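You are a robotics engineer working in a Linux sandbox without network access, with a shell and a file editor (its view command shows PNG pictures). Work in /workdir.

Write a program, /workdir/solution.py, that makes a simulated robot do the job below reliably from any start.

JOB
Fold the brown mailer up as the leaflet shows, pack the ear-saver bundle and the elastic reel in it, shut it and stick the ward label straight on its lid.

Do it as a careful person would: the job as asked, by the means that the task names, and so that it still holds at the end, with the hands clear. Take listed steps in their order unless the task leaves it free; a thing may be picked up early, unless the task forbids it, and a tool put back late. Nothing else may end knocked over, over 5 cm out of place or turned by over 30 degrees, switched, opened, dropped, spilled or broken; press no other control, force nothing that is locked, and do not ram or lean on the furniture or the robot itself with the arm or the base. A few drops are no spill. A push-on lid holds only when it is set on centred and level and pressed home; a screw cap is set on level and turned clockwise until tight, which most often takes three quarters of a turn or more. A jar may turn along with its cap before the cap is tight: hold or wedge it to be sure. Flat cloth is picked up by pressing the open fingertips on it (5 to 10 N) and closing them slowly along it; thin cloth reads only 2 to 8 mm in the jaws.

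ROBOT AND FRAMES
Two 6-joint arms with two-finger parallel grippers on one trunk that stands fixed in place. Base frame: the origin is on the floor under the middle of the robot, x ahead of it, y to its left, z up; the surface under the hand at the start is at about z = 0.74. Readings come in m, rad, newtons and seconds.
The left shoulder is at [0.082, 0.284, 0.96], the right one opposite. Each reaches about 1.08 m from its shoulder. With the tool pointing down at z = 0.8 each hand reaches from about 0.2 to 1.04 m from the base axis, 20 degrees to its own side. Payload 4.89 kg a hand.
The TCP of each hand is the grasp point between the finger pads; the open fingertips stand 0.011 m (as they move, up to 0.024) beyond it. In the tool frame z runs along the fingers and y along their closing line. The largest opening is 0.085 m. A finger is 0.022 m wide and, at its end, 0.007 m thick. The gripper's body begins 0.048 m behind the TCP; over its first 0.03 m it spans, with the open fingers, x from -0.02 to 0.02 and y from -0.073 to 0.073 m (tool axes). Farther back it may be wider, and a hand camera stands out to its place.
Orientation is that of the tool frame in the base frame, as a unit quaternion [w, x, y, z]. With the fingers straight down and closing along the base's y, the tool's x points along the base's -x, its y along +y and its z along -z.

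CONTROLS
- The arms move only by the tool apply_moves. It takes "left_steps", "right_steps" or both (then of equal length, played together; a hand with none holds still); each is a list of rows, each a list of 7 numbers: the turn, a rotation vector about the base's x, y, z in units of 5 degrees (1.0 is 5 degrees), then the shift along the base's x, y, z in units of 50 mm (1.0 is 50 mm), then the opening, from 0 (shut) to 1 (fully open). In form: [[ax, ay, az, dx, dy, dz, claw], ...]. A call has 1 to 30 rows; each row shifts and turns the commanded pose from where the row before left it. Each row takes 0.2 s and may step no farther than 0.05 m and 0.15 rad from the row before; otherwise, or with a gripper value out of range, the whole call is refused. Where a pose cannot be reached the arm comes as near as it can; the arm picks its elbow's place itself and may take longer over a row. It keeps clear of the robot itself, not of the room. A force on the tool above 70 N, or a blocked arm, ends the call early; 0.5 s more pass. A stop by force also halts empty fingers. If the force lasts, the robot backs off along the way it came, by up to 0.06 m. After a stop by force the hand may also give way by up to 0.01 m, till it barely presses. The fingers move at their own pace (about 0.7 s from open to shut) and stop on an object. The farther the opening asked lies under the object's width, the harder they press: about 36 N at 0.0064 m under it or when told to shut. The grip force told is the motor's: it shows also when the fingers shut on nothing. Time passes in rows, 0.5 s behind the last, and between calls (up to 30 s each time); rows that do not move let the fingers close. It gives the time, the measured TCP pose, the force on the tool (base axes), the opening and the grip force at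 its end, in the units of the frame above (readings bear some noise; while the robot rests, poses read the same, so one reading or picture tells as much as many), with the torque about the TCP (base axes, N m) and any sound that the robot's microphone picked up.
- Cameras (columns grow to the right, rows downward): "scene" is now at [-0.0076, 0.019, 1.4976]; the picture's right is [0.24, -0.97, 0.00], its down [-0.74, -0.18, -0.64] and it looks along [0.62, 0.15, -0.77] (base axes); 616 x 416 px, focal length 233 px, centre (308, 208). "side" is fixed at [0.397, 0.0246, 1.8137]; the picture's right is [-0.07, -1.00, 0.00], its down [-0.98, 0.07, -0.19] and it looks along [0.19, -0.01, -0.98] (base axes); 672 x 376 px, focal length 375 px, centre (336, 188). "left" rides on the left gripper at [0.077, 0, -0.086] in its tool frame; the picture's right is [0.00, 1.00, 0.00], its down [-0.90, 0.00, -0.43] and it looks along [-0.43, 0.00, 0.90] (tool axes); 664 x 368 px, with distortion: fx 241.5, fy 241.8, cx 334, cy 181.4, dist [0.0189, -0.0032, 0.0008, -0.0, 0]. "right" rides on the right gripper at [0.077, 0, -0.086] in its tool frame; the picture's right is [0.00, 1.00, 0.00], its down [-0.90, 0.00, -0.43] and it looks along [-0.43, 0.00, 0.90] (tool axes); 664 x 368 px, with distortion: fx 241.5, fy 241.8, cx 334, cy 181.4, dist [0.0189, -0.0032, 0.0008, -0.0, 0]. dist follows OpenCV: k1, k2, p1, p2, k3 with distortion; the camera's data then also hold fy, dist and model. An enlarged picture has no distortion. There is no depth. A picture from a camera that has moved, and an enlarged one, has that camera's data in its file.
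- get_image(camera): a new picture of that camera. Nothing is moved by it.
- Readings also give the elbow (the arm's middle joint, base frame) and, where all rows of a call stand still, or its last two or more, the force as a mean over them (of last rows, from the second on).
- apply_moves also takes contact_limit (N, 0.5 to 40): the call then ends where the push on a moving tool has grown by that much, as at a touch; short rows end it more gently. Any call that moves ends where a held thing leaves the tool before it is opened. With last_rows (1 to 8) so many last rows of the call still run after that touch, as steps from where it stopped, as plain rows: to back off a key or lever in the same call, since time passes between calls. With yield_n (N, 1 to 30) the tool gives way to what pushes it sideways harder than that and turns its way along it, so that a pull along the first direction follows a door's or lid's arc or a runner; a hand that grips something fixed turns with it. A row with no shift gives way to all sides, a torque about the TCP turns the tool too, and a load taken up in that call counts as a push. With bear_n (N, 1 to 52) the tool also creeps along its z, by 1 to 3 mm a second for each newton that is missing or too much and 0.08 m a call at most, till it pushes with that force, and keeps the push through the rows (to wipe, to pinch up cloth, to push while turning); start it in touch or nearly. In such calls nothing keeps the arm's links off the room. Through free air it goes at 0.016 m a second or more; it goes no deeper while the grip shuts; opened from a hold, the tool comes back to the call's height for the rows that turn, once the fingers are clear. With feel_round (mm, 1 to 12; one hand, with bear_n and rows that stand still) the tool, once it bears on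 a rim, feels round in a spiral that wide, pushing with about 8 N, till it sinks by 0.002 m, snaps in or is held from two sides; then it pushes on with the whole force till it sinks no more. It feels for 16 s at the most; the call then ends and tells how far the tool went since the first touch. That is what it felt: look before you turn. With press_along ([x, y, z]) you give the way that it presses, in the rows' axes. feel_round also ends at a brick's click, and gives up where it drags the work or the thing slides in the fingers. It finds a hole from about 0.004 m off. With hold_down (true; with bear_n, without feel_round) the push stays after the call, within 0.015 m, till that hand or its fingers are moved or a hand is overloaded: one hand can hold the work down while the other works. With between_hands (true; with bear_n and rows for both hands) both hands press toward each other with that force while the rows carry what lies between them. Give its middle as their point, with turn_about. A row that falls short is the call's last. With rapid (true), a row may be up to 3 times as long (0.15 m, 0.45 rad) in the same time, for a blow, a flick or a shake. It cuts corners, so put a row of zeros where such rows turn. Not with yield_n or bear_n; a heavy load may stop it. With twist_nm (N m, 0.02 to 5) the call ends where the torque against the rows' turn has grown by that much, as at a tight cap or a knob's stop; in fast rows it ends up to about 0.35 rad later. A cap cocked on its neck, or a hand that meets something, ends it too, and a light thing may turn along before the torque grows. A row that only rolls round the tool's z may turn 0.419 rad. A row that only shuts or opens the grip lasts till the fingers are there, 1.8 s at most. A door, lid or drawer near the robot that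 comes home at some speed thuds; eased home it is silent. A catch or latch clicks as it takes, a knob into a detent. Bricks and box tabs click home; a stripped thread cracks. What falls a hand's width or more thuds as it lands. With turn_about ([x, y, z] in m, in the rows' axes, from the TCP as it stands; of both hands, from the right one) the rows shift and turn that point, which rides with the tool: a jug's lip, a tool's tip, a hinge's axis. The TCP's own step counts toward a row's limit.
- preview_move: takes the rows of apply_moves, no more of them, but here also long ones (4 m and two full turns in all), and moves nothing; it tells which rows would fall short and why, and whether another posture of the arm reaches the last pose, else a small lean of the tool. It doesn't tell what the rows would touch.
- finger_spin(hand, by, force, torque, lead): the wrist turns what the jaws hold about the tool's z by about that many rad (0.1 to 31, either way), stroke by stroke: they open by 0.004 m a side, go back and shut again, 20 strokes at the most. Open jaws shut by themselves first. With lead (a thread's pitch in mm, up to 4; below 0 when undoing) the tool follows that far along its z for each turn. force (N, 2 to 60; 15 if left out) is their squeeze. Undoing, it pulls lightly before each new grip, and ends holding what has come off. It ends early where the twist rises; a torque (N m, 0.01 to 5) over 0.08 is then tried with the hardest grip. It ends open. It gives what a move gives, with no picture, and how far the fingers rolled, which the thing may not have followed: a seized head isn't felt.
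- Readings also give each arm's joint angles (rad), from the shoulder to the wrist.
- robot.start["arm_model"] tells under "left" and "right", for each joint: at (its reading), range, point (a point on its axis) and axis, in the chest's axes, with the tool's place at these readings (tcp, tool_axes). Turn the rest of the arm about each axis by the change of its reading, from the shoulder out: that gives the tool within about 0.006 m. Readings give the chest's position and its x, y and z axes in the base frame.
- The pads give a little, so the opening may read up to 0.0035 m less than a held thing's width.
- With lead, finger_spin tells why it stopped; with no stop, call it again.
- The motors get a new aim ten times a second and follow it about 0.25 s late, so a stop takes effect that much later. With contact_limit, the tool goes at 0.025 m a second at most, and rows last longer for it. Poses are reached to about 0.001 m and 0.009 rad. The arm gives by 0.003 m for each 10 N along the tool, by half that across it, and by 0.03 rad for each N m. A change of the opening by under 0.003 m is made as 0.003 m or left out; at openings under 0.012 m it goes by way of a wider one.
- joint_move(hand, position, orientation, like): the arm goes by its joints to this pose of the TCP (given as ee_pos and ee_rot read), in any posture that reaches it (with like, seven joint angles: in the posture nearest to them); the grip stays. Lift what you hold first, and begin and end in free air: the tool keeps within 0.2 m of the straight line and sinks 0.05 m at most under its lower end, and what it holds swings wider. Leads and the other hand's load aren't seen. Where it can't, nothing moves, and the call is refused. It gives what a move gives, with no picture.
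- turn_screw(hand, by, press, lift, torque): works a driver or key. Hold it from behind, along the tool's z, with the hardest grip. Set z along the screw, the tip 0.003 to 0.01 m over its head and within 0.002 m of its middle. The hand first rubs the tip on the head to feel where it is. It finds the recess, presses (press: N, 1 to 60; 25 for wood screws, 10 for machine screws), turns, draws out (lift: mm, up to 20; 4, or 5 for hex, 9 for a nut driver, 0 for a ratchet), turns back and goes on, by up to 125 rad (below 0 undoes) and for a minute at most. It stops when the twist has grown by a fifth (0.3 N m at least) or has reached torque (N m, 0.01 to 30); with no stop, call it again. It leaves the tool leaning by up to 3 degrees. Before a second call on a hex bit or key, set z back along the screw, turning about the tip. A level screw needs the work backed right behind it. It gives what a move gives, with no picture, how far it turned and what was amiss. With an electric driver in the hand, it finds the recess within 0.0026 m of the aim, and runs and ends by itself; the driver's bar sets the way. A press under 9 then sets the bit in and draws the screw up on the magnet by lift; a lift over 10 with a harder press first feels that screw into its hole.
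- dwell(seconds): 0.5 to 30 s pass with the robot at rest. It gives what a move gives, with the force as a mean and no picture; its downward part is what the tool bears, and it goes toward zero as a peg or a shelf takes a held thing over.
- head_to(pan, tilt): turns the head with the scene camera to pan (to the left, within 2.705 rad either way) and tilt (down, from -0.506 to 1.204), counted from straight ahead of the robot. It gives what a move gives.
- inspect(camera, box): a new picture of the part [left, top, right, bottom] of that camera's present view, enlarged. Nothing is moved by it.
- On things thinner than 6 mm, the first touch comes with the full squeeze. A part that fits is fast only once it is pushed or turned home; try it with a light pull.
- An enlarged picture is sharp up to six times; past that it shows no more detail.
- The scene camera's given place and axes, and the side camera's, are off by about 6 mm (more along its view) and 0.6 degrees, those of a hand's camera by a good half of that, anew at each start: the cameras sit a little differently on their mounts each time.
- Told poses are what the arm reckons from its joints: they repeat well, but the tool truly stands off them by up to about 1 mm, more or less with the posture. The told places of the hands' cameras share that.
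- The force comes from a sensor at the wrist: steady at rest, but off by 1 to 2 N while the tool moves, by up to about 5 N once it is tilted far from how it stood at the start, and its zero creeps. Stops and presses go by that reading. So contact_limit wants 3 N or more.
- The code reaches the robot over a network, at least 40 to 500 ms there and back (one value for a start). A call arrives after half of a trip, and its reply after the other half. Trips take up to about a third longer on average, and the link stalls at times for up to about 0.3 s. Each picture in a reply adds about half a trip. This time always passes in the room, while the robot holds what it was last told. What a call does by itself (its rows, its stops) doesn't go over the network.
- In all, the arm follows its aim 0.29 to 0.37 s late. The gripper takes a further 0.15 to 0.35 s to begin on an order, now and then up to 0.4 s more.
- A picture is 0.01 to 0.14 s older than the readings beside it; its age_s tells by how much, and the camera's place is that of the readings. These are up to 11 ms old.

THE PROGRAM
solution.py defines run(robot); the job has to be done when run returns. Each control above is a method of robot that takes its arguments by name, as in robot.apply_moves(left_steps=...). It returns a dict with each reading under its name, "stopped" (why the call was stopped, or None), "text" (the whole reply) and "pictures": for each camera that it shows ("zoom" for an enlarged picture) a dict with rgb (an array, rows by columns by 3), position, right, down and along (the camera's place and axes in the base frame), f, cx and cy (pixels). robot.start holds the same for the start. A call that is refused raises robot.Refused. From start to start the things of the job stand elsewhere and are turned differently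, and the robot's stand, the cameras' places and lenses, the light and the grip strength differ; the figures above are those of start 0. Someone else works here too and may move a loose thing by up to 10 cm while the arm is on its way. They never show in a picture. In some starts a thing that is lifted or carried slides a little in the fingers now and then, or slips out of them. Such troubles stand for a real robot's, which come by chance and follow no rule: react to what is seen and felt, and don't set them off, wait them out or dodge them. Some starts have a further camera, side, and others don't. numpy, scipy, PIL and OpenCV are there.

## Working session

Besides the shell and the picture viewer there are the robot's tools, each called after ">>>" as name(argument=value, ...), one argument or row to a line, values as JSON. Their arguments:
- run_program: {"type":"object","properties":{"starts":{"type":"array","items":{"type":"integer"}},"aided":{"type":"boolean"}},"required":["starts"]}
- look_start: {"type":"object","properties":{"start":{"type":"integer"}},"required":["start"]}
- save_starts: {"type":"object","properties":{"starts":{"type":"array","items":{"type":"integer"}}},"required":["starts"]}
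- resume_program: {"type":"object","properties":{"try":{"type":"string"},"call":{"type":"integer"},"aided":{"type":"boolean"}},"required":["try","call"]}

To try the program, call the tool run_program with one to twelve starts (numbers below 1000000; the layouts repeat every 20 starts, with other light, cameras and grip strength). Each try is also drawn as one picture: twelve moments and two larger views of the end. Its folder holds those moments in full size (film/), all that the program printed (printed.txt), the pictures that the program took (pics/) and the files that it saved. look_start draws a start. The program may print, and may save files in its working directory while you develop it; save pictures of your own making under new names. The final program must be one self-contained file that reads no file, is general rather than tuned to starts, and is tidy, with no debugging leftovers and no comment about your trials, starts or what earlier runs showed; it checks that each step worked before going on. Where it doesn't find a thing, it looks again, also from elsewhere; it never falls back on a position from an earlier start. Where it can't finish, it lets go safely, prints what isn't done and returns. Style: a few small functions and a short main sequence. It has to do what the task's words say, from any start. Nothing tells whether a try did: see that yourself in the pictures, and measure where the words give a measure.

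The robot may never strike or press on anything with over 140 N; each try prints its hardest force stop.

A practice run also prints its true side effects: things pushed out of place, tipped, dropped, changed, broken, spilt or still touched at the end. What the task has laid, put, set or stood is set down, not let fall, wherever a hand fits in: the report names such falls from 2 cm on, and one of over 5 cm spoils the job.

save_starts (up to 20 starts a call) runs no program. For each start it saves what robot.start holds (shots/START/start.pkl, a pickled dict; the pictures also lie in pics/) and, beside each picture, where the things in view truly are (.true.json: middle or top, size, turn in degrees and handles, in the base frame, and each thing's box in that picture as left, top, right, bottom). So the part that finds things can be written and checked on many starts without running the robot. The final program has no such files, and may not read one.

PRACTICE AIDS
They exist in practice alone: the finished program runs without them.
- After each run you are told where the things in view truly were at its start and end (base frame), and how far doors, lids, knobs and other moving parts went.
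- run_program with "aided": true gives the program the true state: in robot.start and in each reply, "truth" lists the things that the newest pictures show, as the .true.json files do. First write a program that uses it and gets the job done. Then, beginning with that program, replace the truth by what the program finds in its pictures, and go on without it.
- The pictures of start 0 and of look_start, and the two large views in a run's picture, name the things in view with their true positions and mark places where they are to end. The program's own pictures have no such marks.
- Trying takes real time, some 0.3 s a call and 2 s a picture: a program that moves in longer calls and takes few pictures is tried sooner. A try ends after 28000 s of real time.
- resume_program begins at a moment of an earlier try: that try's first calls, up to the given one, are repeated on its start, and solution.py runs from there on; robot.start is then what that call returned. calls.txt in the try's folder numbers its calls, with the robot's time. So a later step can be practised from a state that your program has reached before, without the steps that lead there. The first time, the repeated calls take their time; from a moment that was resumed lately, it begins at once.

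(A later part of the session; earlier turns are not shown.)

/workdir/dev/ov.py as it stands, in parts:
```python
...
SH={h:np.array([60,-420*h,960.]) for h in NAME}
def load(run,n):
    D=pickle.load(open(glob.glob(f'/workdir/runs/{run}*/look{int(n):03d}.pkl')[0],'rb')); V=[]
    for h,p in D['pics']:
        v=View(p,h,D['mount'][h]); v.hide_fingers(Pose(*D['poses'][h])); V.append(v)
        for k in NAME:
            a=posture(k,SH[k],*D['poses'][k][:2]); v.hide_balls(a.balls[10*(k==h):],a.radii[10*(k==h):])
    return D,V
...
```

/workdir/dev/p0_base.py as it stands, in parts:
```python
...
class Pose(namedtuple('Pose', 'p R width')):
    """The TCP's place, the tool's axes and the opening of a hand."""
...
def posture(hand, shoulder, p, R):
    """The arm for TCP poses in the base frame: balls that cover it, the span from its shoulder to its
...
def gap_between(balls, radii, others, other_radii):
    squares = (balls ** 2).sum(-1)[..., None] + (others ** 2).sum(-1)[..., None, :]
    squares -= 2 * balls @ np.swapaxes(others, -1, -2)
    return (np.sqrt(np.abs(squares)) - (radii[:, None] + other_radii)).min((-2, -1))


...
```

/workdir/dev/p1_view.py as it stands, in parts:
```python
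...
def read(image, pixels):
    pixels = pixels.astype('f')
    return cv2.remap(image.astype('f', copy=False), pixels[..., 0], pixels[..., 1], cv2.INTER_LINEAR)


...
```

```bash
cd /workdir; cat dev/p5_job.py
```

```text
# ---------------------------------------------------------------- the job

def let_go(arms):
    """Sets down what a hand carries, opens both hands a little and lifts them clear."""
    for hand in NAME:
        try:
            arms.settle(hand)
            pose = arms.aim(hand)
            if arms.measured(hand).width > max(15, pose.width + 2):
                arms.move(hand, [pose.by(z=5 - pose.tip[2])], 10, contact_limit=4)
            pose = arms.aim(hand).by(width=min(85, pose.width + 20))
            arms.fly(hand, [pose, pose, pose.by(*-50 * pose.R[:, 2]).above(240)], 20)
        except (Failed, arms.robot.Refused):
            print(f'The {NAME[hand]} hand could not be lifted clear.')


@contextmanager
def recovering(bench):
    """If what is done in here fails, the hands let go and come back to look at the mailer."""
    try:
        yield
    except Failed:
        let_go(bench.arms)
        bench.watch()


def fold_walls(bench):
    """Stands the front and the back wall up."""
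    arms = bench.arms
    hand = bench.make_room(wall_moves, (RIGHT, LEFT))
    bench.calibrate()
    for _ in range(4):
        with recovering(bench):
            fold_front(arms, hand)
        bench.folds.update(front=65, back=28)
        bench.measure([hand], 'front', 'back')
        if bench.folds['front'] > 45 and bench.folds['back'] > 6:
            break
    else:
        raise Failed('the front wall did not come up')
    for _ in range(3):
        with recovering(bench):
            fold_back(arms, -hand)
        bench.folds.update({'back': 90, ('back ear', LEFT): -35, ('back ear', RIGHT): -35})
        bench.measure(NAME, 'front', 'back', 'lid')
        if bench.folds['back'] > 76:
            return
    raise Failed('the back wall does not stay up')


def fold_side(bench, hand, hold, lift):
    """Folds one side's ears in and rolls its wall over them, while the other hand holds the box."""
    arms, clicks = bench.arms, bench.arms.clicks
    for _ in range(3):
        with recovering(bench):
            bench.folds['front'] = 90
            bench.measure([hand], 'back')
            if bench.folds.get(('outer wall', hand), 0) < 25:
                fold_ears(arms, hand)
                bench.folds.update({('front ear', hand): 80, ('back ear', hand): 80})
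                bench.measure([hand], 'back')
            raise_side(arms, hand, lift)
            roll_side(arms, hand)
            if arms.clicks == clicks:
                raise Failed('no click')
            break
        bench.measure(NAME, 'front', ('outer wall', hand))
        hold(arms, -hand)
        if arms.clicks > clicks:
            break
    else:
        raise Failed(f'the {NAME[hand]} side wall did not click home')
    for panel in ('front ear', 'back ear', 'outer wall', 'wall top', 'inner wall'):
        bench.folds[panel, hand] = 90


def fold_sides(bench):
    """Folds both side walls. The box is held by its front wall for the first, and by the first for the second."""
    arms = bench.arms
    first = bench.make_room(side_moves, (LEFT, RIGHT))
    bench.measure(NAME, 'front', 'back')
    pinch_front(arms, -first)
    fold_side(bench, first, pinch_front, 45)
    pinch_side(arms, first)
    unpinch(arms, -first)
    fold_side(bench, -first, pinch_side, 30)
    withdraw(arms, -first)
    unpinch(arms, first)
    bench.folds.update(front=90, back=90)
    bench.measure(NAME, 'lid', 'tuck')


def ways_to_peel(bench):
    """The hands, corners and pitches with which the label can best be peeled off, each with the distances
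    from the ground that its arm then needs."""
    room, feeder = bench.room, bench.places['feeder']
    rehearsals = {way: Rehearsal(bench.arms.shoulder, {way[0]: before_feeder(way[1])}, lambda a: peel_label(a, *way))
                  for way in product(NAME, (RIGHT, LEFT), (24, 35, 45))}
    worths = {way: min(10, rehearsal.leeway(room, feeder, ['feeder', *ITEMS, *MAILER])[0]) - way[2] / 3
              for way, rehearsal in rehearsals.items()}
    return {way: room.distance_from(rehearsals[way].low_parts(feeder, 70)) for way in worths
            if worths[way] >= max(worths.values())}


def pack(bench):
    """Brings the box to where it can be packed, shut and labelled, and lays the items in it."""
    def clear_of_peeling(option, places):
        return bench.room.look_up(peels[option[1]], carried(places, outline([SHUT_BOX]))).min(1)

    peels = ways_to_peel(bench)
    packer = LEFT if bench.in_frame(bench.places['bundle'])[0] < 0 else RIGHT
    options = list(product(NAME, peels, [packer]))
    bench.closer, bench.peel, _ = bench.make_room(closing_moves, options, clear_of_peeling, 85)
    for item in ITEMS:
        pack_item(bench, item, packer)


def carry_to_box(bench, hand, item):
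    """Brings an item over the open box from the side, over the lid's top only if the lid is in the way."""
    over = packing_pose(item, hand, PACKED[item]).above(100).by(y=-12)
    beside, near = (over.by(x=hand * x, y=-37 - over.tip[1]) for x in (250, 120))
    way = np.linspace(bench.arms.aim(hand).tip, beside.tip, 30)
    height = 260 if (np.abs(way[:, :2] - (0, 70)) < (245, 100)).all(1).any() else 110
    bench.travel({hand: beside}, height, lambda arms: arms.fly(hand, [near, over]))
    bench.arms.fly(hand, [near, over], 30)


def pack_item(bench, item, hand):
    """Lays an item at its place in the box, clear of where the wings and the tuck flap will go."""
    arms = bench.arms
    for _ in range(5):
        place = bench.in_frame(bench.places[item])
        if (np.abs(place[:2]) < (100, 55)).all():
            take_in_box(arms, hand, item, place)
        else:
            hand = bench.pick(item)
            carry_to_box(bench, hand, item)
        pose = packing_pose(item, hand, PACKED[item])
        if bench.holds(hand, item):
            set_down(arms, hand, pose)
        arms.fly(hand, [pose.above(110, 85).by(y=-15)])
        seen = bench.find_in_box(item, hand)
        withdraw(arms, hand)
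        if not seen:
            bench.seek(item)
        bench.watch()
        bench.measure(NAME)
        off = bench.in_frame(bench.places[item]) - PACKED[item]
        if (np.abs([*off[:2], wrap(off[2], 180)]) <= PLAY[item]).all():
            bench.room.things.pop(item, None)
            return
    raise Failed(f'the {item} is not at its place in the box')


def gather_flaps(bench):
    """Folds the lid's wings and its tuck flap. The closing hand is left holding lid and tuck flap."""
    arms, hand = bench.arms, bench.closer
    for _ in range(3):
        with recovering(bench):
            fold_wings(arms, hand)
            bench.folds.update({('wing', h): 103 for h in NAME})
            fold_tuck(arms, hand)
            bench.folds.update(tuck=110, lid=4)
            if abs(arms.measured(hand).width - arms.aim(hand).width) > 5:
                raise Failed('the tuck flap has slipped')
            bench.measure([-hand], 'lid')
            return
        bench.measure(NAME, 'lid', 'tuck')
    raise Failed('the tuck flap does not stay in the fingers')


def shut(bench):
    """Shuts the lid with wings and tuck flap inside, and looks from above whether it stays so."""
    arms, viewer = bench.arms, -bench.peel[0]
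    gather_flaps(bench)
    shut_lid(arms, bench.closer)
    press_lid_home(arms, bench.closer)
    bench.folds.update(tuck=90, lid=90)
    arms.fly(viewer, [over_label(viewer).by(z=70)])
    bench.measure([viewer], 'lid', 'tuck')
    if bench.folds['lid'] < 80 and bench.folds['tuck'] < 70:
        raise Failed('the lid does not stay shut')
    bench.folds.update(tuck=90, lid=90)
    arms.fly(viewer, [watch(viewer)])
    bench.measure(NAME)


def fetch_label(bench):
    """Peels the label off its feeder and holds it over the lid."""
    arms, (hand, side, _), box = bench.arms, bench.peel, bench.arms.frame
    for _ in range(4):
        arms.frame = Frame(*bench.places['feeder'])
        bench.travel({hand: before_feeder(side)}, 200, lambda a: peel_label(a, *bench.peel), ['feeder'])
        views = bench.look(hand)
        if not bench.find('feeder', views, arms.frame.place, 250):
            raise Failed('the label feeder is not to be seen')
        if (np.abs(bench.in_frame(bench.places['feeder'])[:2]) < 10).all():
            break
    arms.frame = Frame(*bench.places['feeder'])
    off = fit_label(views, arms.frame, LABEL_ON_FEEDER)
    if off is None:
        raise Failed('there is no label on the feeder')
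    arms.frame = Frame(*arms.frame.to_base((*off[:2], 0))[:2], arms.frame.yaw + off[2])
    peel_label(arms, *bench.peel)
    arms.frame = box
    bench.travel({hand: over_lid(side, 55), -hand: watch(-hand)}, 170)


def stick_label(bench):
    """Sticks the label straight on the lid."""
    arms, (hand, side, _) = bench.arms, bench.peel
    for _ in range(3):
        fetch_label(bench)
        bench.measure([-hand])
        arms.travel({-hand: over_label(-hand)}, 180)
        arms.fly(hand, [over_lid(side, 55)])
        off = fit_label(bench.look(-hand), arms.frame, LABEL_ON_LID + (0, 5.5, 56), 30)
        if off is not None:
            break
        withdraw(arms, -hand)
    else:
        raise Failed('the label does not come off the feeder')
    lay_label(arms, hand, side, off)
    press_label(arms, -hand)
    views = bench.look(-hand)
    withdraw(arms, -hand)
    bench.measure(NAME, 'lid')
    off = fit_label(views, arms.frame, LABEL_ON_LID)
    if off is None or abs(off[2]) > 5:
        raise Failed('the label does not lie straight on the lid')


STAGES = [('finding the things', Bench.survey), ('folding front and back wall', fold_walls),
          ('folding the side walls', fold_sides), ('packing', pack), ('shutting the lid', shut),
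          ('sticking the label on', stick_label)]


def run(robot):
    bench = Bench(Arms(robot))
    for number, (name, stage) in enumerate(STAGES):
        try:
            stage(bench)
        except Exception as trouble:
            let_go(bench.arms)
            print(f'Stopped: {trouble}. Not done:', ', '.join(left for left, _ in STAGES[number:]) + '.')
            return
        print(f'Done: {name}.')
    print('The mailer is folded, packed, shut and labelled.')
```

```bash
cd /workdir; cat dev/p2_moves.py
```

```text
# ---------------------------------------------------------------- moves: holding and sliding

def watch(hand):
    """Where a hand waits and looks at the mailer."""
    return tip_at((hand * 200, -60, 220), Z, FRONT + 0.8 * hand * X, 85)


def withdraw(arms, *hands):
    arms.fly_both({h: [arms.aim(h).above(110), watch(h)] for h in hands})


def press(arms, hand, point, up, force, camera=FRONT):
    """Presses the shut fingertips down on a point with this force and stays there."""
    pose = touching(point, Z, up, camera)
    arms.fly(hand, [arms.aim(hand).above(100), pose.by(z=70), pose.by(z=8)])
    before = arms.force(hand)
    arms.move(hand, [pose.by(z=-force / 3)], 6)
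    felt = arms.force(hand) - before
    arms.move(hand, [arms.aim(hand).by(felt[0] / 3, felt[1] / 3, (felt[2] - force) / 2.6)], 5)


def pinch(arms, hand, pose):
    """Shuts the fingers on a wall and presses it down on the table."""
    arms.move(hand, [pose.by(width=w) for w in (3, 0, 0)])
    arms.move(hand, [pose.by(z=-5.5, width=0)], 4)


def unpinch(arms, hand):
    pose = arms.aim(hand)
    arms.move(hand, [pose.by(z=5, width=26)] * 2)
    arms.fly(hand, [Pose(pose.p - 70 * pose.R[:, 2], pose.R, 26), watch(hand)])


def riding(arms, poses, way):
    """The ways of hands that ride along with the mailer through these places."""
    way = [arms.frame.place, *way]
    frames = [Frame(*place) for a, b in zip(way, way[1:]) for place in np.linspace(a, b, 8)[1:]]
    return {h: [arms.frame.pose_from_base(f.pose_to_base(pose)) for f in frames] for h, pose in poses.items()}


def slide(arms, hand, way):
    """Slides the mailer through these places by its front wall."""
    pinch_front(arms, hand)
    poses = {hand: arms.aim(hand).by(z=5.5), -hand: arms.aim(-hand)}
    arms.move(hand, [poses[hand]], 5)
    arms.move_both(riding(arms, poses, way))
    arms.frame = Frame(*way[-1])
    unpinch(arms, hand)


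Hold = namedtuple('Hold', 'looks entries spots z share')  # share: how much of a stroke the blank follows
IN_NOTCHES = Hold(mirrored([(140, 0)]), mirrored([(152, 128)]), mirrored([(134, 127)]), -0.3, 1)
ON_CARD = [mirrored([(140, 0)]), [(60, 190), (-60, -70)], [(-60, 190), (60, -70)]]
HOLDS = [IN_NOTCHES] + [Hold(pair, pair, pair, -2, 0.55) for pair in ON_CARD]


def at_spots(spots, z, hands, toward_robot, width=0):
    return {h: tip_at((*spot, z), Z, toward_robot + 0.8 * unit([*np.subtract(spot, other), 0]), width)
            for h, spot, other in zip(hands, spots, spots[::-1])}


def drag(arms, hold, hands, toward_robot, goal):
    """Drags the flat blank toward a goal with two fingertips: in the notches between wings and ears, or, less
    surely, pressed on the card. A stroke that is stopped is just a shorter one."""
    entries, holds = (at_spots(spots, hold.z, hands, toward_robot) for spots in (hold.entries, hold.spots))
    arms.fly_both({h: [entries[h].above(70), entries[h].by(z=12)] for h in NAME})
    arms.move_both({h: [entries[h], holds[h]] for h in NAME}, 6)
    with suppress(Failed):
        arms.move_both(riding(arms, holds, [goal]), 10, contact_limit=25)
    looks = riding(arms, at_spots(hold.looks, 220, hands, toward_robot, 85), [goal])
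    arms.move_both({h: [arms.aim(h).by(*4 * unit(arms.aim(h).p - arms.aim(-h).p))] for h in NAME})
    arms.fly_both({h: [arms.aim(h).by(z=20), arms.aim(h).above(70), looks[h][-1]] for h in NAME})


# ---------------------------------------------------------------- moves: front and back wall

def notch_pose(hand, angle, back, height=-1.5):
    """The shut fingertips in the thumb notch, with floor and front wall tipped up about the back crease."""
    c, s = cos_sin(angle)
    up = np.array([0, s, c])
    return tip_at((0, 56.5, 1.5) + (178.5 + back) * np.array([0, -c, s]) + (height - 1.5) * up, up, hand * X)


def wedge_up(arms, hand):
    """Jams the fingertips in the thumb notch and lifts it, so that the front edge stays off the table."""
    arms.fly(hand, [notch_pose(hand, 0, 10, 60), notch_pose(hand, 0, 10, 7)])
    before = arms.force(hand)
    arms.move(hand, [notch_pose(hand, 0, back) for back in (10, 9.9, 3, -2)], 4)
    back = -2 - np.clip(10.5 + (arms.force(hand) - before)[1], -6, 10.5) / 3.3
    arms.move(hand, [notch_pose(hand, 0, back)], 4)
    arms.move(hand, [notch_pose(hand, a, back - 1.5 * min(1, a / 20)) for a in range(1, 38, 2)])
    arms.move(hand, [notch_pose(hand, a, back - 1) for a in (30, 23, 16)], 20)
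    clear = notch_pose(hand, 16, 15, 0)
    arms.fly(hand, [clear, clear.by(y=-25, z=10)], 20)


def under_front(hand, floor, wall, depth=20, gap=0):
    """One open finger under the front wall, with the floor and the wall at these angles to the table."""
    (cf, sf), (cw, sw), (ct, st) = cos_sin(floor), cos_sin(wall), cos_sin(np.clip(88 - wall, 0, 25))
    up = np.array([0, -st, ct])
    along = 62.8 - depth * (wall > 88)
    point = np.array([hand * 50, 56.5 - 113 * cf - along * cw - 1.5 * sw, 1.5 + 113 * sf + along * sw - 1.5 * cw])
    point -= up * depth * (wall <= 88) + gap * np.array([0, ct, st])
    return tip_at(point + up * max(0, 2.5 - point[2]) / ct, up, hand * X, 60, FRONT)


def scoop(arms, hand):
    """Slides a finger under the front edge and heaves it up until the back crease gives."""
    def at(inward, z=1.8):
        return tip_at((hand * 50, -119.3 + inward, z), lean(0, -25), hand * X, 60, FRONT)

    arms.fly(hand, [at(-25, 40), at(-9, 10)])
    before = arms.force(hand)
    arms.move(hand, [at(-8), at(0)], 5)
    for inward in (3, 5.5, 8, 11):
        arms.move(hand, [at(inward)], 5)
        push = (before - arms.force(hand))[1]
        if push > 4:
            break
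    inward -= push / 2.7
    first, depth, preload = max(1, 0.9 + 0.7 * inward), np.clip(inward / 0.42, 0, 20), 2 * (push > 4)
    arms.move(hand, [under_front(hand, a, a, np.interp(a, (20, 38), (depth, 20)), np.interp(a, (20, 38), (-preload, 0)))
                     for a in (first, first + 2, 13, 20, 29, 38, 48, 58)], 12)
    arms.move(hand, [under_front(hand, a, a) for a in (46, 34, 22, 12)], 30)


def fold_front(arms, hand):
    """Folds the front wall up. The other hand is left pressing the floor."""
    def on_floor(angle, z=0):
        c, s = cos_sin(angle)
        return tip_at((-hand * 28, 67.5 - 52 * c + 1.5 * s, 5.2 + 52 * s + z), lean(-hand * 20, -5), FRONT)

    def at_wall(angle, gap=0):
        return under_front(hand, 0, angle, np.interp(angle, (50, 80), (20, 15)), gap)

    press(arms, -hand, (-hand * 55, 100, 3), lean(-hand * 22, 5), 32)
    wedge_up(arms, hand)
    scoop(arms, hand)
    arms.fly(-hand, [arms.aim(-hand).above(50), on_floor(50, 10), on_floor(40)])
    arms.move(-hand, [on_floor(a) for a in (30, 20, 12)], 8)
    arms.move_both({-hand: [on_floor(a, z) for a, z in ((9, -1), (6, -3), (3, -6), (0, -9), (0, -13), (0, -17))],
                    hand: [under_front(hand, *a) for a in ((9, 13), (6, 16), (3, 20), (0, 25), (0, 28), (0, 31))]}, 10)
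    arms.move(hand, [at_wall(a) for a in (42, 54, 66, 78, 88, 100, 112, 124, 132, 139)], 12)
    clear = at_wall(62, 6)
    arms.fly(hand, [at_wall(a) for a in (124, 108, 92, 78, 62)] + [clear, clear.by(y=-10, z=70)], 20)
    arms.fly(hand, [watch(hand)])


def behind_lid(hand, angle, x=70, outward=45, radius=180, backward=0):
    """The shut fingertips behind back wall and lid, which stand at this angle."""
    c, s = cos_sin(angle)
    gap = 11 * s + 32 * max(c, 0) + 4 * max(-c, 0) + 1.5
    return tip_at((hand * x, 56.5 + radius * c + gap * s, max(7, 1.5 + radius * s - gap * c)),
                  lean(hand * outward, backward), FRONT)


def fold_back(arms, hand):
    """Lifts the lid from below and holds the back wall far over, so that it springs back to upright."""
    def at(angle):
        return behind_lid(hand, angle, np.interp(angle, (130, 145), (70, 45)), np.interp(angle, (130, 145), (45, 28)),
                          np.interp(angle, (88, 105, 125), (180, 110, 56)), np.interp(angle, (70, 95), (0, 15)))

    press(arms, -hand, (-hand * 195, 0, 3), lean(-hand * 20), 38)
    arms.fly(hand, [arms.aim(hand).above(70), tip_at((hand * 170, 60, 140), lean(hand * 40), FRONT),
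                    tip_at((hand * 175, 235, 110), lean(hand * 35), FRONT), behind_lid(hand, 12, 125).by(y=8, z=20)])
    arms.move(hand, [behind_lid(hand, 12, 108).by(y=8), at(12).by(y=8)], 15)
    arms.move(hand, [at(a) for a in (22, 35, 45, 60, 75, 88, 105, 125, 135, 145, 156, 166)], 25)
    arms.wait(18)
    arms.fly(hand, [at(a) for a in (145, 130, 115, 100, 88)] + [behind_lid(hand, 84, 130, backward=10)], 40)
    arms.fly(hand, [tip_at((hand * 215, 70, 190), lean(hand * 35), FRONT), watch(hand)])
    withdraw(arms, -hand)


# ---------------------------------------------------------------- moves: side walls

def pinch_front(arms, hand):
    """Gathers the leaning front wall upright between the fingers and holds it."""
    def at(y, z, width):
        return tip_at((hand * 45, y, z), lean(hand * 14), hand * X, width)

    arms.fly(hand, [at(-78, 30, 85).by(hand * 20, 0, 75), at(-78, 30, 85)])
    arms.move(hand, [at(-72, 30, 74), at(-66, 31, 60), at(-61, 32, 46), at(-58, 33, 32), at(-56.5, 34, 18)])
    pinch(arms, hand, at(-56.5, 34, 0))


def fold_ear(arms, hand, end):
    """Sweeps the ear at the front (-1) or back (1) into the box, far enough that it stays in."""
    def at(angle, gap=1.5):
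        c, s = cos_sin(angle)
        up = (hand * 0.75, -end * 0.2 * max(0, angle - 60) / 95, 0.66)
        point, normal = (hand * (100 + 32 * c), end * (56.5 - 32 * s), 16), np.array([hand * s, end * c, 0])
        return touching(point, normal, up, gap=gap)

    start, clear = at(0, 17.5), at(90, 13.5)
    last = [start] if end < 0 else [start.by(hand * 32, 40, 8), start.by(-hand * 14, 38)]
    arms.fly(hand, [start.by(hand * 46, -end * 60, 25), start.by(hand * 46, 0, 15)] + last)
    arms.move(hand, [at(a) for a in (0, 10, 20, 32, 45, 60, 75, 90, 105, 119, 133, 147, 160)], 12)
    arms.fly(hand, [at(130), at(105), clear, clear.by(hand * 35, 0, 40)], 25)


def fold_ears(arms, hand):
    arms.fly(hand, [tip_at((hand * 200, -60, 120), lean(hand * 45), FRONT)])
    fold_ear(arms, hand, -1)
    fold_ear(arms, hand, 1)
    withdraw(arms, hand)


def raise_side(arms, hand, lift):
    """Gets under the side flap while the holding hand lifts the box, and stands the flap up."""
    def at(angle):
        c, s = cos_sin(angle)
        radius, gap = np.interp(angle, (0, 45), (118, 112)), np.interp(angle, (0, 30, 60, 90), (16, 16, 8, 7))
        return tip_at((hand * (103.3 + radius * c + gap * s), np.interp(angle, (10, 60), (-20, 0)),
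                       max(5, 1.5 + radius * s - gap * c)), lean(hand * np.interp(angle, (20, 60), (42, 30))), FRONT)

    holding = arms.aim(-hand)
    arms.move_both({hand: [at(0).by(hand * 29, 0, 55), at(0).by(hand * 28)], -hand: [holding.by(z=lift)]}, 25)
    arms.move(hand, [at(0)], 10)
    arms.move_both({hand: [at(10), at(18)], -hand: [holding]}, 12)
    arms.move(hand, [at(a) for a in (30, 45, 60, 75, 90)], 22)


def roll_side(arms, hand):
    """Rolls the inner wall over the ears, the outer crease first, and levers its tabs into their slots. Ends
    astride the wall."""
    def inner(x, z, width=0, outward=0):
        return tip_at((hand * x, 0, z), lean(hand * outward), FRONT, width, -hand * X)

    def near_crease(angle):
        outward = np.interp(angle, (20, 85), (32, 0))
        (c, s), (co, so) = cos_sin(angle), cos_sin(outward)
        return inner(102.3 - 23 * s + 1.5 * c + 7 * co, 64 + 23 * c + 1.5 * s - 7 * so, 0, outward)

    def lever(tilt, width, z=0):
        up = lean(-hand * tilt)
        return tip_at((hand * 104.9, 0, 46 + z) - 34 * up, up, FRONT, width, hand * X)

    def astride(z, width):
        return tip_at((hand * 100, 0, z), Z, FRONT, width)

    arms.move(hand, [near_crease(a) for a in (-5, 5, 15, 30, 45, 60, 75, 88)]
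              + [inner(75, 66), inner(66, 65, 0, -8)], 10)
    arms.move(hand, [inner(66, 66, width, -8) for width in (12, 24, 36, 48, 60, 66)] + [inner(66, 65, 66, 16)])
    arms.move(hand, [inner(66, 64, width, 16) for width in (58, 50, 42, 42)]
              + [inner(65, 54, 42, 8), inner(65, 46, 41)], 6)
    arms.move(hand, [inner(x, z, 106 - x) for x, z in ((66, 42), (68, 38), (71, 33), (75, 27), (80, 21), (84, 17))])
    before = arms.clicks
    for width, z in ((11, 0), (13, -2), (9, -1)):
        arms.move(hand, [lever(0, 17, z + 2), lever(0, width, z + 1), lever(0, width, z)])
        for tilts in ((3, 6, 9), (11, 13), (15, 17), (19, 21)):
            arms.move(hand, [lever(tilt, width, z) for tilt in tilts])
            if arms.clicks >= before + 2:
                break
        arms.move(hand, [lever(0.7 * tilts[-1], 16, 2), lever(0.35 * tilts[-1], 20, 4), lever(0, 22, 4)])
        if arms.clicks >= before + 2:
            break
    arms.move(hand, [lever(0, 24, 14), astride(40, 30), astride(80, 30)])
    arms.move(hand, [astride(76, 0).by(-hand * 5)] * 2)
    arms.move(hand, [astride(56, 0).by(-hand * 5)], 5)
    arms.move(hand, [astride(76, 0).by(-hand * 5), astride(76, 30), astride(76, 30)])


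def pinch_side(arms, hand):
    """Holds the box by a finished side wall."""
    pose = tip_at((hand * 100, 0, 25), Z, FRONT, 30)
    arms.move(hand, [pose.above(76), pose], 20)
    pinch(arms, hand, pose)


# ---------------------------------------------------------------- moves: packing

GRIPS = {'bundle': (26, 54, 10), 'reel': (54, 80, 6)}  # width, opening and height of the fingertips
SQUEEZE = 13
PACKED = {'bundle': (0, -25, 0), 'reel': (0, 19, 0)}
PLAY = {'bundle': (8, 12, 10), 'reel': (45, 25, 90)}  # how far an item may lie from its place in the box


def grip_pose(item, place):
    """The open fingers round an item that lies at this place of the frame, with the camera along its x."""
    width, opening, height = GRIPS[item]
    return tip_at((*place[:2], height), Z, (*cos_sin(place[2]), 0), width).by(width=opening)


def packing_pose(item, hand, place):
    """The fingers shut on an item that lies at this place in the box, with the hand clear of the lid."""
    width, _, height = GRIPS[item]
    camera = turn(Z, wrap(place[2], 180)) @ X * hand if item == 'bundle' else FRONT
    up = lean(0, np.interp(place[1], (-25, 19, 45), (6, -12, -22)))
    return tip_at((*place[:2], height + 4), up, camera, width).by(width=width - SQUEEZE)


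def take_in_box(arms, hand, item, place):
    """Takes hold of an item that lies out of place in the box, and lifts it a little."""
    pose = packing_pose(item, hand, place)
    astride = pose.by(width=pose.width + SQUEEZE + 10)
    arms.fly(hand, [astride.by(hand * 120, -30, 130), astride.by(y=-12, z=86), astride.by(z=30)])
    arms.move(hand, [astride], 5, contact_limit=6)
    pose = arms.aim(hand).by(width=pose.width)
    arms.move(hand, [pose] * 3 + [pose.by(z=22)], 15)


def set_down(arms, hand, pose):
    """Lowers what the hand holds till it touches, and lets go of it."""
    arms.fly(hand, [pose.by(z=22)], 25)
    arms.move(hand, [pose.by(z=-3)], 5, contact_limit=4)
    pose = arms.aim(hand).by(width=pose.width + SQUEEZE + 10)
    arms.move(hand, [pose] * 2)
    arms.fly(hand, [pose.by(*-95 * pose.R[:, 2])])


# ---------------------------------------------------------------- moves: the lid

def hold_front(arms, hand):
    def at(z):
        return tip_at((0, -56.5, z), lean(hand * 14), hand * X, 22)

    arms.fly(hand, [at(150).by(hand * 30, -20), at(85), at(36)])
    pinch(arms, hand, at(36))


def pinch_wing(arms, hand):
    """Sweeps a wing of the upright lid forward, and pinches it flat against the lid."""
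    def finger(x, y, width=0):
        return tip_at((hand * (x + 6.3), y, 121), lean(hand * 55), hand * X, width, FRONT)

    def sweep(angle, gap=0):
        c, s = cos_sin(angle)
        return finger(92 + 38 * c + 1.5 * s, 63 - 38 * s + 1.5 * c + gap)

    arms.fly(hand, [sweep(0).by(hand * 70, -60, 60), sweep(0).by(hand * 55, 22, 15), sweep(0, 20)])
    arms.move(hand, [sweep(a) for a in (0, 12, 25, 38, 52, 66, 80)], 10)
    arms.move(hand, [finger(100, 26, width) for width in (12, 24, 36, 46, 46)])
    pinching = ((92, 26, 46), (85, 27, 43), (78, 28, 40), (72, 31, 35), (67, 35, 28), (63, 40, 21), (61, 46, 14),
                (60, 50, 9), (60, 53, 4), (60, 54, 2), (60, 54, 2))
    arms.move(hand, [finger(*step) for step in pinching])


def leave_wing(arms, hand):
    pose = arms.aim(hand)
    arms.move(hand, [pose.by(y=8 - width / 2, width=width) for width in (16, 30, 44)]
              + [pose.by(hand * 20, -16, 8, 48), pose.by(hand * 45, -16, 20, 48)])
    arms.fly(hand, [pose.by(hand * 100, -40, 55, 48), watch(hand)])


def fold_wings(arms, hand):
    """Folds both wings. The other hand is left holding the lid upright by its wing."""
    hold_front(arms, -hand)
    pinch_wing(arms, hand)
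    unpinch(arms, -hand)
    pinch_wing(arms, -hand)
    arms.wait(3)
    leave_wing(arms, hand)


def over_tuck(hand, lid, tuck, slack=0):
    """The fingers astride the crease between lid and tuck flap, with the lid tipped forward by this angle."""
    (cl, sl), (ct, st), tilt = cos_sin(lid), cos_sin(lid + tuck), np.interp(lid, (20, 66), (0, 15))
    corner = np.array([0, 56.5 - 109.5 * sl, 63 + 109.5 * cl])
    finger = corner + 36 * np.array([0, -st, ct]) + 1.5 * np.array([0, ct, st])
    width = ((corner - finger) @ (0, cl, sl) + 1.5) / cos_sin(lid - tilt)[0]
    return tip_at(finger, lean(hand * 8, -tilt), hand * X, width + slack, FRONT)


def fold_tuck(arms, hand):
    """Folds the tuck flap and keeps it folded, while the other hand lets go of the lid."""
    def finger(y, z, width=0):
        return tip_at((0, y, z), lean(hand * 8), hand * X, width, FRONT)

    def sweep(angle, gap=0):
        c, s = cos_sin(angle)
        return finger(63 - 40 * s + 1.5 * c + gap, 174 + 40 * c + 1.5 * s)

    arms.fly(hand, [tip_at((hand * 150, 0, 270), lean(hand * 20), hand * X), sweep(0, 20).by(z=50), sweep(0, 20)])
    arms.move(hand, [sweep(a) for a in (0, 12, 25, 38, 52, 66, 78)], 10)
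    arms.move(hand, [finger(23, 184, width) for width in (12, 24, 36, 48, 48)])
    arms.move(hand, [over_tuck(hand, *a) for a in ((0, 88, 10), (0, 98, 7), (1, 106, 4), (3, 112, 0))], 6)
    leave_wing(arms, -hand)


def shut_lid(arms, hand):
    """Guides the tuck flap in behind the front wall, and pushes the lid down with the rear finger."""
    press(arms, -hand, (-hand * 109, 5, 63.5), lean(-hand * 14), 19, -hand * X)
    arms.move(hand, [over_tuck(hand, a, np.interp(a, (0, 50), (112, 117)))
                     for a in (8, 16, 24, 32, 40, 48, 55, 61, 66)], 10)
    pose = arms.aim(hand)
    rear = pose.tip + pose.R[:, 1] * np.sign(pose.R[1, 1]) * pose.width / 2
    pushing = (0, 12, 60), (1, 8, 66), (2, 4, 72), (4, 0, 78), (8, 0, 80), (12, 0, 80), (16, 0, 80), (20, 0, 80)
    arms.move(hand, [tip_at(rear - sink * Z, lean(hand * 8, -tilt), hand * X, width, Y)
                     for sink, tilt, width in pushing])
    arms.fly(hand, [arms.aim(hand).above(100)])


def press_lid_home(arms, hand):
    press(arms, hand, (0, -38, 63), lean(hand * 8), 8, hand * X)
    arms.wait(3)
    withdraw(arms, LEFT, RIGHT)


# ---------------------------------------------------------------- moves: the label

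def on_label(side, pitch, width=0):
    """The fingers on the label's free corner at this side, seen from the label's middle."""
    c, s = cos_sin(pitch)
    return tip_at((side * 27, -11.5 - 9 * c, 9 * s), (0, -c, s), side * X, width)


def before_feeder(side):
    return tip_at((0, -108, 190), lean(0, -15), side * X, 70)


def peel_label(arms, hand, side, pitch):
    """Pinches the label's overhanging corner, with the fingers at this pitch, and peels it off the feeder."""
    def at(angle, width=0):
        return on_label(side, angle, width).by(*LABEL_ON_FEEDER)

    astride = at(pitch, 24).by(z=2.3 - 0.22 * pitch)
    arms.fly(hand, [astride.by(0, -35, 35), astride.by(y=-28)])
    arms.move(hand, [astride], 8)
    arms.move(hand, [at(pitch, width) for width in (12, 0, 0, 0)])
    arms.move(hand, [at(45), at(60)] + [at(60).by(-0.4 * side * k, 0.3 * k, k) for k in (6, 15, 25, 35, 50, 65, 80)], 4)
    arms.move(hand, [at(30).by(-27 * side, -20, 100)], 10)


def over_lid(side, height):
    return on_label(side, 30).by(*LABEL_ON_LID + (0, 0.1 * height, 1 + height))


def over_label(hand):
    """Where a hand looks down on the label's place."""
    return tip_at(LABEL_ON_LID + (hand * 60, 10, 115), lean(hand * 12), -hand * X, 85)


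def lay_label(arms, hand, side, off=(0, 0, 0)):
    """Lays the label on the lid, allowing for how far it is off (x, y, turn) in the fingers. The other hand
    presses it there while the fingers open and leave."""
    def at(height):
        pose, back = over_lid(side, height), turn(Z, -off[2])
        return Pose(LABEL_ON_LID + back @ (pose.p - LABEL_ON_LID - (*off[:2], 0)), back @ pose.R, 0)

    arms.fly(hand, [at(55)])
    arms.move(hand, [at(height) for height in (40, 22, 12, 5, 0)], 5)
    press(arms, -hand, LABEL_ON_LID + (-side * 8, 14, 0), lean(-hand * 20), 14, hand * X)
    pose = arms.aim(hand)
    upward = pose.R[:, 1] * np.sign(pose.R[2, 1])
    arms.move(hand, [pose.by(*upward * width / 2, width) for width in (8, 16, 16)])
    arms.move(hand, [arms.aim(hand).by(0, -30, 8)], 5)
    arms.fly(hand, [arms.aim(hand).by(hand * 60, -30, 70), watch(hand)])


def press_label(arms, hand):
    """Presses the label down all over."""
    for x, y in ((-25, 23), (0, 23), (25, 23), (25, 0), (0, 0), (-25, 0), (-25, -23), (0, -23), (25, -23)):
        pose = tip_at(LABEL_ON_LID + (x, y, 0), Z, -hand * X)
        arms.move(hand, [arms.aim(hand).above(74), pose.by(z=10), pose.by(z=3), pose.by(z=-4), pose.by(z=-4)], 15)
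    arms.fly(hand, [arms.aim(hand).above(110), over_label(hand)])


# ---------------------------------------------------------------- moves: whole stages

def calibration_poses():
    return [{h: tip_at((h * x, y, z), Z, FRONT + h * outward * X, 85) for h in NAME}
            for x, y, z, outward in ((190, 40, 270, -0.5), (150, 0, 150, 5), (200, -60, 220, 0.8))]


def wall_moves(arms, hand):
    for poses in calibration_poses():
        arms.fly_both({h: [pose] for h, pose in poses.items()})
    fold_front(arms, hand)
    fold_back(arms, -hand)


def side_moves(arms, first):
    pinch_front(arms, -first)
    for hand in (first, -first):
        fold_ears(arms, hand)
        raise_side(arms, hand, 45 if hand == first else 30)
        roll_side(arms, hand)
        if hand == first:
            pinch_side(arms, hand)
            unpinch(arms, -hand)


def closing_moves(arms, option):
    hand, (label_hand, side, _), packer = option
    for item in ITEMS:
        take_in_box(arms, packer, item, PACKED[item])
    withdraw(arms, packer)
    fold_wings(arms, hand)
    fold_tuck(arms, hand)
    shut_lid(arms, hand)
    press_lid_home(arms, hand)
    arms.fly_both({label_hand: [over_lid(side, 55)], -label_hand: [over_label(-label_hand)]})
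    lay_label(arms, label_hand, side)
    press_label(arms, -label_hand)
```

```bash
cd /workdir; cat dev/off.py; cat dev/lq; ls runs | tail -14; ls runs/070*1011* ; tail -15 runs/070*1011*/calls.txt | cut -c1-260
```

```text
"""offline bench from a run's checkpoint + look"""
exec(open('/workdir/dev/ov.py').read().split("if __name__")[0])
for f in('p4_bench','p5_job'): exec(open(f'/workdir/dev/{f}.py').read())
np.set_printoptions(precision=0,suppress=True,linewidth=200)
TERMS=['sup','tip']+[h+t for h in 'LR' for t in('far','near','roll','self','room','arm')]
class Fake(Arms):
    def __init__(s,poses,frame): s.shoulder=SH; s.frame=Frame(*frame); s.aims={h:Pose(*p) for h,p in poses.items()}; s.clicks=0; s.trace=[]
    def measured(s,h): return s.aims[h]
    def play(s,paths,**o):
        for row in zip(*paths.values()): s.aims.update(zip(paths,row)); s.trace.append(dict(s.aims))
def bench_at(run,ck,look):
    d=glob.glob(f'/workdir/runs/{run}*')[0]; D=pickle.load(open(f'{d}/ck_{ck}.pkl','rb')); L,V=load(run,look)
    b=Bench(Fake(L['poses'],L['frame'])); b.__dict__.update(D['bench']); b.room=Room.__new__(Room); b.room.__dict__.update(D['room']); b.folds=L['folds']; return b
def report(trace):
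    P={h:posture(h,SH[h],np.array([t[h].p for t in trace]),np.array([t[h].R for t in trace])) for h in NAME}
    for h in NAME:
        a=P[h]; print(NAME[h],'span',a.span[::3],'\n roll',a.roll[::3],'\n self',gap_between(a.balls[:,:13],a.radii[:13],a.balls[:,-9:],a.radii[-9:])[::3])
    print('arm',gap_between(P[1].balls,P[1].radii,P[-1].balls,P[-1].radii)[::3])
#!/usr/bin/env python3
import sys,glob,re,os
R='/workdir/runs/'; n=int(sys.argv[1]) if len(sys.argv)>1 else max(int(d[:3]) for d in os.listdir(R) if d[:3].isdigit())
for d in sorted(glob.glob(R+'%03d_*'%n)):
    out=[]; dr=0
    for l in open(d+'/log.txt'):
        L=l; l=' '.join(l.split()); e=re.search(r'err\[(\S+) (\S+) (\S+)\]',l); q=re.search(r' q(\d\.\d+)',l)
        big=e and (max(abs(float(e[1])),abs(float(e[2])))>4.5 or abs(float(e[3]))>2.5) and out
        if '  drag ' in L: out.append('d'); continue
        if l.startswith('=='): out.append('|%s:%s'%(l.split()[1],l.split()[3])); last=l; continue
        if 'heard' in l: out.append('c%d'%l.count('click') if 'click' in l else l); continue
        if 'left the tool' in l: continue
        if ' room ' in l: out.append(l.split('room',1)[1].replace(', ',',')); continue
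        if re.search('FAIL|STOP|NOT SEEN|carried|label|end |NOTE',l) or (any(o[0]=='|' for o in out) and (big or (q and float(q[1])<0.5))): out.append('\n  '+l[:230])
    print(os.path.basename(d),*out)
069_start319
069_start320
069_start326
069_start333
070_start1001
070_start1002
070_start1003
070_start1004
070_start1005
070_start1007
070_start1008
070_start1009
070_start1011
070_start1026
calls.txt
film
film.png
pics
printed.txt
solution.py
43 127.5 s get_image
44 130.5 s apply_moves
45 132.3 s apply_moves
46 137.6 s apply_moves
47 138.8 s apply_moves
48 141.2 s apply_moves
49 141.5 s get_image
50 142.0 s get_image
51 152.5 s apply_moves
52 152.9 s get_image
53 153.4 s get_image
54 157.3 s apply_moves
55 159.8 s apply_moves
56 163.6 s apply_moves
57 167.8 s apply_moves
```

```bash
cd /workdir; cat dev/ov.py; ls runs/070_start1011/pics | tail -12; ls runs/070_start1011/film; cat runs/070_start1011/printed.txt; cat runs/070_start1011/pics/$(ls runs/070_start1011/pics | grep json | tail -1)
```

```text
"""overlay: python ov.py run_start:look[:k=v,...] ...  (draws model with the truth or given folds)"""
for f in('p0_base','p1_view','p2_moves','p3_plan'): exec(open(f'/workdir/dev/{f}.py').read())
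import pickle,sys,glob
from PIL import Image
SH={h:np.array([60,-420*h,960.]) for h in NAME}
def load(run,n):
    D=pickle.load(open(glob.glob(f'/workdir/runs/{run}*/look{int(n):03d}.pkl')[0],'rb')); V=[]
    for h,p in D['pics']:
        v=View(p,h,D['mount'][h]); v.hide_fingers(Pose(*D['poses'][h])); V.append(v)
        for k in NAME:
            a=posture(k,SH[k],*D['poses'][k][:2]); v.hide_balls(a.balls[10*(k==h):],a.radii[10*(k==h):])
    return D,V
def paint(v,solids,S=1):
    im=(np.clip(v.rgb*(0.6+0.4*v.clear[...,None]),0,1.15)*220).astype('u1'); im=cv2.resize(im,None,fx=S,fy=S,interpolation=cv2.INTER_CUBIC)
    for s in solids: cv2.polylines(im,[(((v.project(s[len(s)//2:])+.5)*S-.5)*8).round().astype('i')],True,(0,255,0),1,shift=3)
    return im
def show(ims,c=2):
    ims=ims+[ims[0]*0]*(-len(ims)%c); Image.fromarray(np.vstack([np.hstack(ims[i:i+c]) for i in range(0,len(ims),c)])).save('/tmp/a.png')
if __name__=='__main__':
    ims=[]
    for a in sys.argv[1:]:
        run,n,*r=a.split(':',2); D,V=load(run,n); folds={**D['folds'],**(eval(r[0]) if r else {})}
        ims+=[paint(v,standing(mailer(folds),D['frame'])) for v in V]
    show(ims)
055_left.json
055_left.png
056_right.json
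056_right.png
063_left.json
063_left.png
064_right.json
064_right.png
067_left.json
067_left.png
068_right.json
068_right.png
00_0s.png
01_39s.png
02_45s.png
03_57s.png
04_66s.png
05_79s.png
06_84s.png
07_100s.png
08_106s.png
09_138s.png
10_153s.png
11_168s.png
Done: finding the things.
The left hand could not be lifted clear.
Stopped: an arm did not get there: stopped in row 7 (right hand): the force on the tool passed its limit at 70 N (the readings are from after the stop); the commanded pose is now the measured one. Not done: folding front and back wall, folding the side walls, packing, shutting the lid, sticking the label on.
{"position": [0.2216, -0.3855, 1.0563], "right": [-0.2757, 0.9613, 0.0008], "down": [0.8664, 0.2482, 0.4334], "along": [0.4163, 0.1203, -0.9012], "f": 241.5, "cx": 334.0, "cy": 181.4, "fy": 241.8, "dist": [0.0189, -0.0032, 0.0008, -0.0, 0], "model": "radial", "age_s": 0.038}
```

View /workdir/runs/070_start1011/film.png

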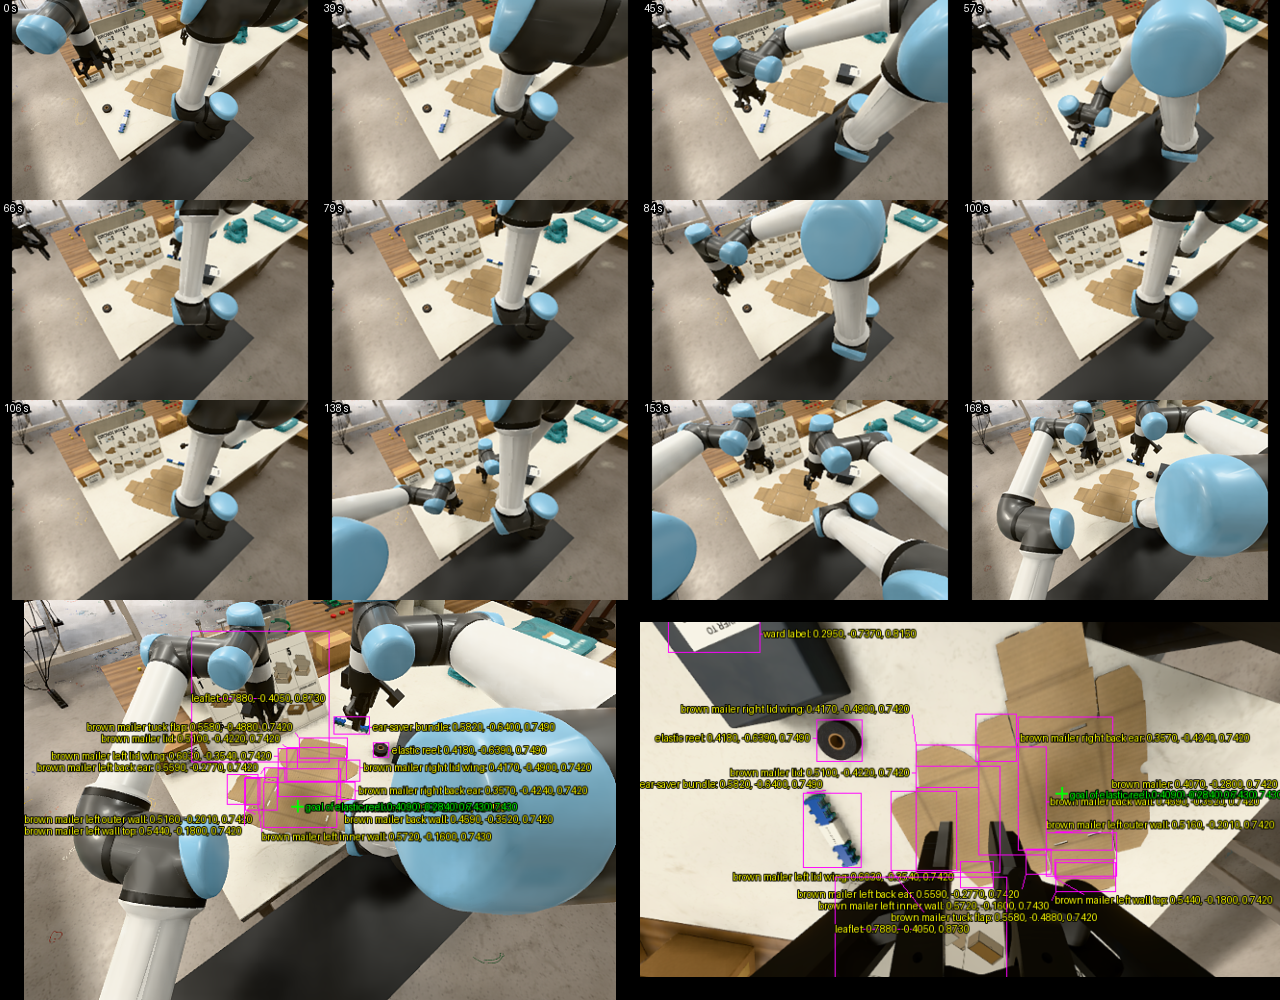

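```bash
cd /workdir; cat > /tmp/r1.py <<'E'
exec(open('/workdir/dev/off.py').read())
import json
def pose_of(f):
    d=json.load(open(f)); r,dn,al=map(np.array,(d['right'],d['down'],d['along']))
    Rc=np.c_[r,dn,al]; Rt=np.c_[[0,1,0],[-.9026,0,-.4305],[-.4305,0,.9026]]
    R=Rc@Rt.T; U,_,Vt=np.linalg.svd(R); R=U@Vt; return Pose(np.array(d['position'])*1e3-R@[77,0,-86],R,85)
if __name__=='__main__':
  for f in sorted(glob.glob(f'/workdir/runs/{sys.argv[1]}/pics/*.json'))[-int(sys.argv[2]):]:
    if 'left' in f or 'right' in f:
        h=-1 if 'left' in f else 1; p=pose_of(f); a=posture(h,SH[h],p.p,p.R)
        print(f[-14:],'tip',p.tip,'x',p.R[:,0]*100,'z',p.R[:,2]*100,'span %.0f roll %.0f'%(a.span,a.roll),'self %.0f'%gap_between(a.balls[:13],a.radii[:13],a.balls[-9:],a.radii[-9:]),'elbow',a.balls[19])
E
python /tmp/r1.py 070_start1011 8; python /tmp/r1.py 070_start1003 10; sed -n '190,230p' runs/070_start1003/calls.txt | tr '\n' ';'; cat runs/070_start1003/printed.txt; ls runs/070_start1003/film
```

```text
039_right.json tip [517. -37. 783.] x [-87. -49.  -1.] z [   1.   -0. -100.] span 485 roll 2 self 246 elbow [ 253. -321. 1326.]
052_right.json tip [ 419. -638.  987.] x [87. 50. -0.] z [   0.   -1. -100.] span 408 roll -100 self 207 elbow [  15. -367. 1379.]
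/055_left.json tip [ 425. -261.  960.] x [-80.  60.  -0.] z [  -0.   -0. -100.] span 708 roll 15 self 260 elbow [ 230.  204. 1284.]
056_right.json tip [ 451. -546.  961.] x [-76. -65.  -0.] z [   1.   -0. -100.] span 381 roll 78 self 191 elbow [   5. -378. 1379.]
/063_left.json tip [ 409. -165.  960.] x [-87.  49.  -0.] z [   0.   -0. -100.] span 621 roll 19 self 261 elbow [ 191.  275. 1337.]
064_right.json tip [ 470. -443.  960.] x [-67. -75.   1.] z [  -1.   -0. -100.] span 386 roll 70 self 194 elbow [   1. -396. 1380.]
/067_left.json tip [ 522. -199.  960.] x [-60.  80.   0.] z [  -0.    0. -100.] span 708 roll -10 self 260 elbow [ 261.  231. 1283.]
068_right.json tip [ 296. -364.  960.] x [-96. -28.  -0.] z [   0.    0. -100.] span 272 roll 36 self 91 elbow [-208. -320. 1274.]
/165_left.json tip [342.  -7. 958.] x [-82.  58.  -0.] z [   0.   -0. -100.] span 467 roll 6 self 235 elbow [  91.  393. 1383.]
191_right.json tip [ 366. -405.  960.] x [-74. -67.   0.] z [   0.   -0. -100.] span 308 roll 66 self 144 elbow [-121. -343. 1337.]
201_right.json tip [ 368. -406.  959.] x [-74. -68.   0.] z [  -0.    0. -100.] span 310 roll 66 self 145 elbow [-117. -345. 1339.]
/222_left.json tip [339.  -8. 961.] x [-83.  56.   0.] z [   0.    0. -100.] span 469 roll 7 self 236 elbow [  90.  393. 1383.]
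223_right.json tip [ 367. -405.  959.] x [-74. -68.   0.] z [  -0.   -0. -100.] span 308 roll 65 self 144 elbow [-119. -345. 1338.]
/226_left.json tip [654. -80. 942.] x [-51.  86.   1.] z [  -0.    1. -100.] span 707 roll -29 self 261 elbow [ 305.  278. 1277.]
/228_left.json tip [654. -82. 782.] x [-51.  86.  -1.] z [   0.   -1. -100.] span 669 roll -29 self 264 elbow [ 342.  256. 1232.]
/238_left.json tip [ 655. -120.  986.] x [-100.    0.    0.] z [  -0.    0. -100.] span 747 roll 33 self 260 elbow [ 314.  257. 1259.]
/240_left.json tip [620. -18. 949.] x [-100.    1.    0.] z [  -0.   -0. -100.] span 645 roll 26 self 261 elbow [ 260.  318. 1321.]
/242_left.json tip [621. -22. 789.] x [-100.    1.    1.] z [  -1.    0. -100.] span 608 roll 27 self 265 elbow [ 314.  288. 1274.]
190 519.8 s get_image;191 520.3 s get_image;192 553.6 s apply_moves;193 554.0 s get_image;194 556.0 s apply_moves;195 556.4 s get_image;196 559.0 s apply_moves;197 561.3 s apply_moves;198 562.9 s apply_moves;199 567.0 s apply_moves;200 568.1 s apply_moves;201 570.6 s apply_moves;202 572.3 s apply_moves;203 573.8 s apply_moves;204 575.5 s apply_moves;205 575.9 s get_image;206 578.5 s apply_moves;207 578.8 s get_image;208 581.2 s apply_moves;209 581.5 s get_image;210 584.3 s apply_moves;211 586.8 s apply_moves;212 588.3 s apply_moves;213 592.7 s apply_moves;214 599.9 s apply_moves;215 603.9 s apply_moves;216 605.1 s apply_moves;217 606.4 s apply_moves;218 610.3 s apply_moves;219 612.3 s apply_moves;Done: finding the things.
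Done: folding front and back wall.
Done: folding the side walls.
Stopped: an arm did not get there: stopped in row 2 (left hand): the force on the tool passed its limit at 96 N (the readings are from after the stop); the commanded pose is now the measured one. Not done: packing, shutting the lid, sticking the label on.
00_0s.png
01_49s.png
02_71s.png
03_113s.png
04_147s.png
05_192s.png
06_235s.png
07_277s.png
08_339s.png
09_423s.png
10_501s.png
11_612s.png
```

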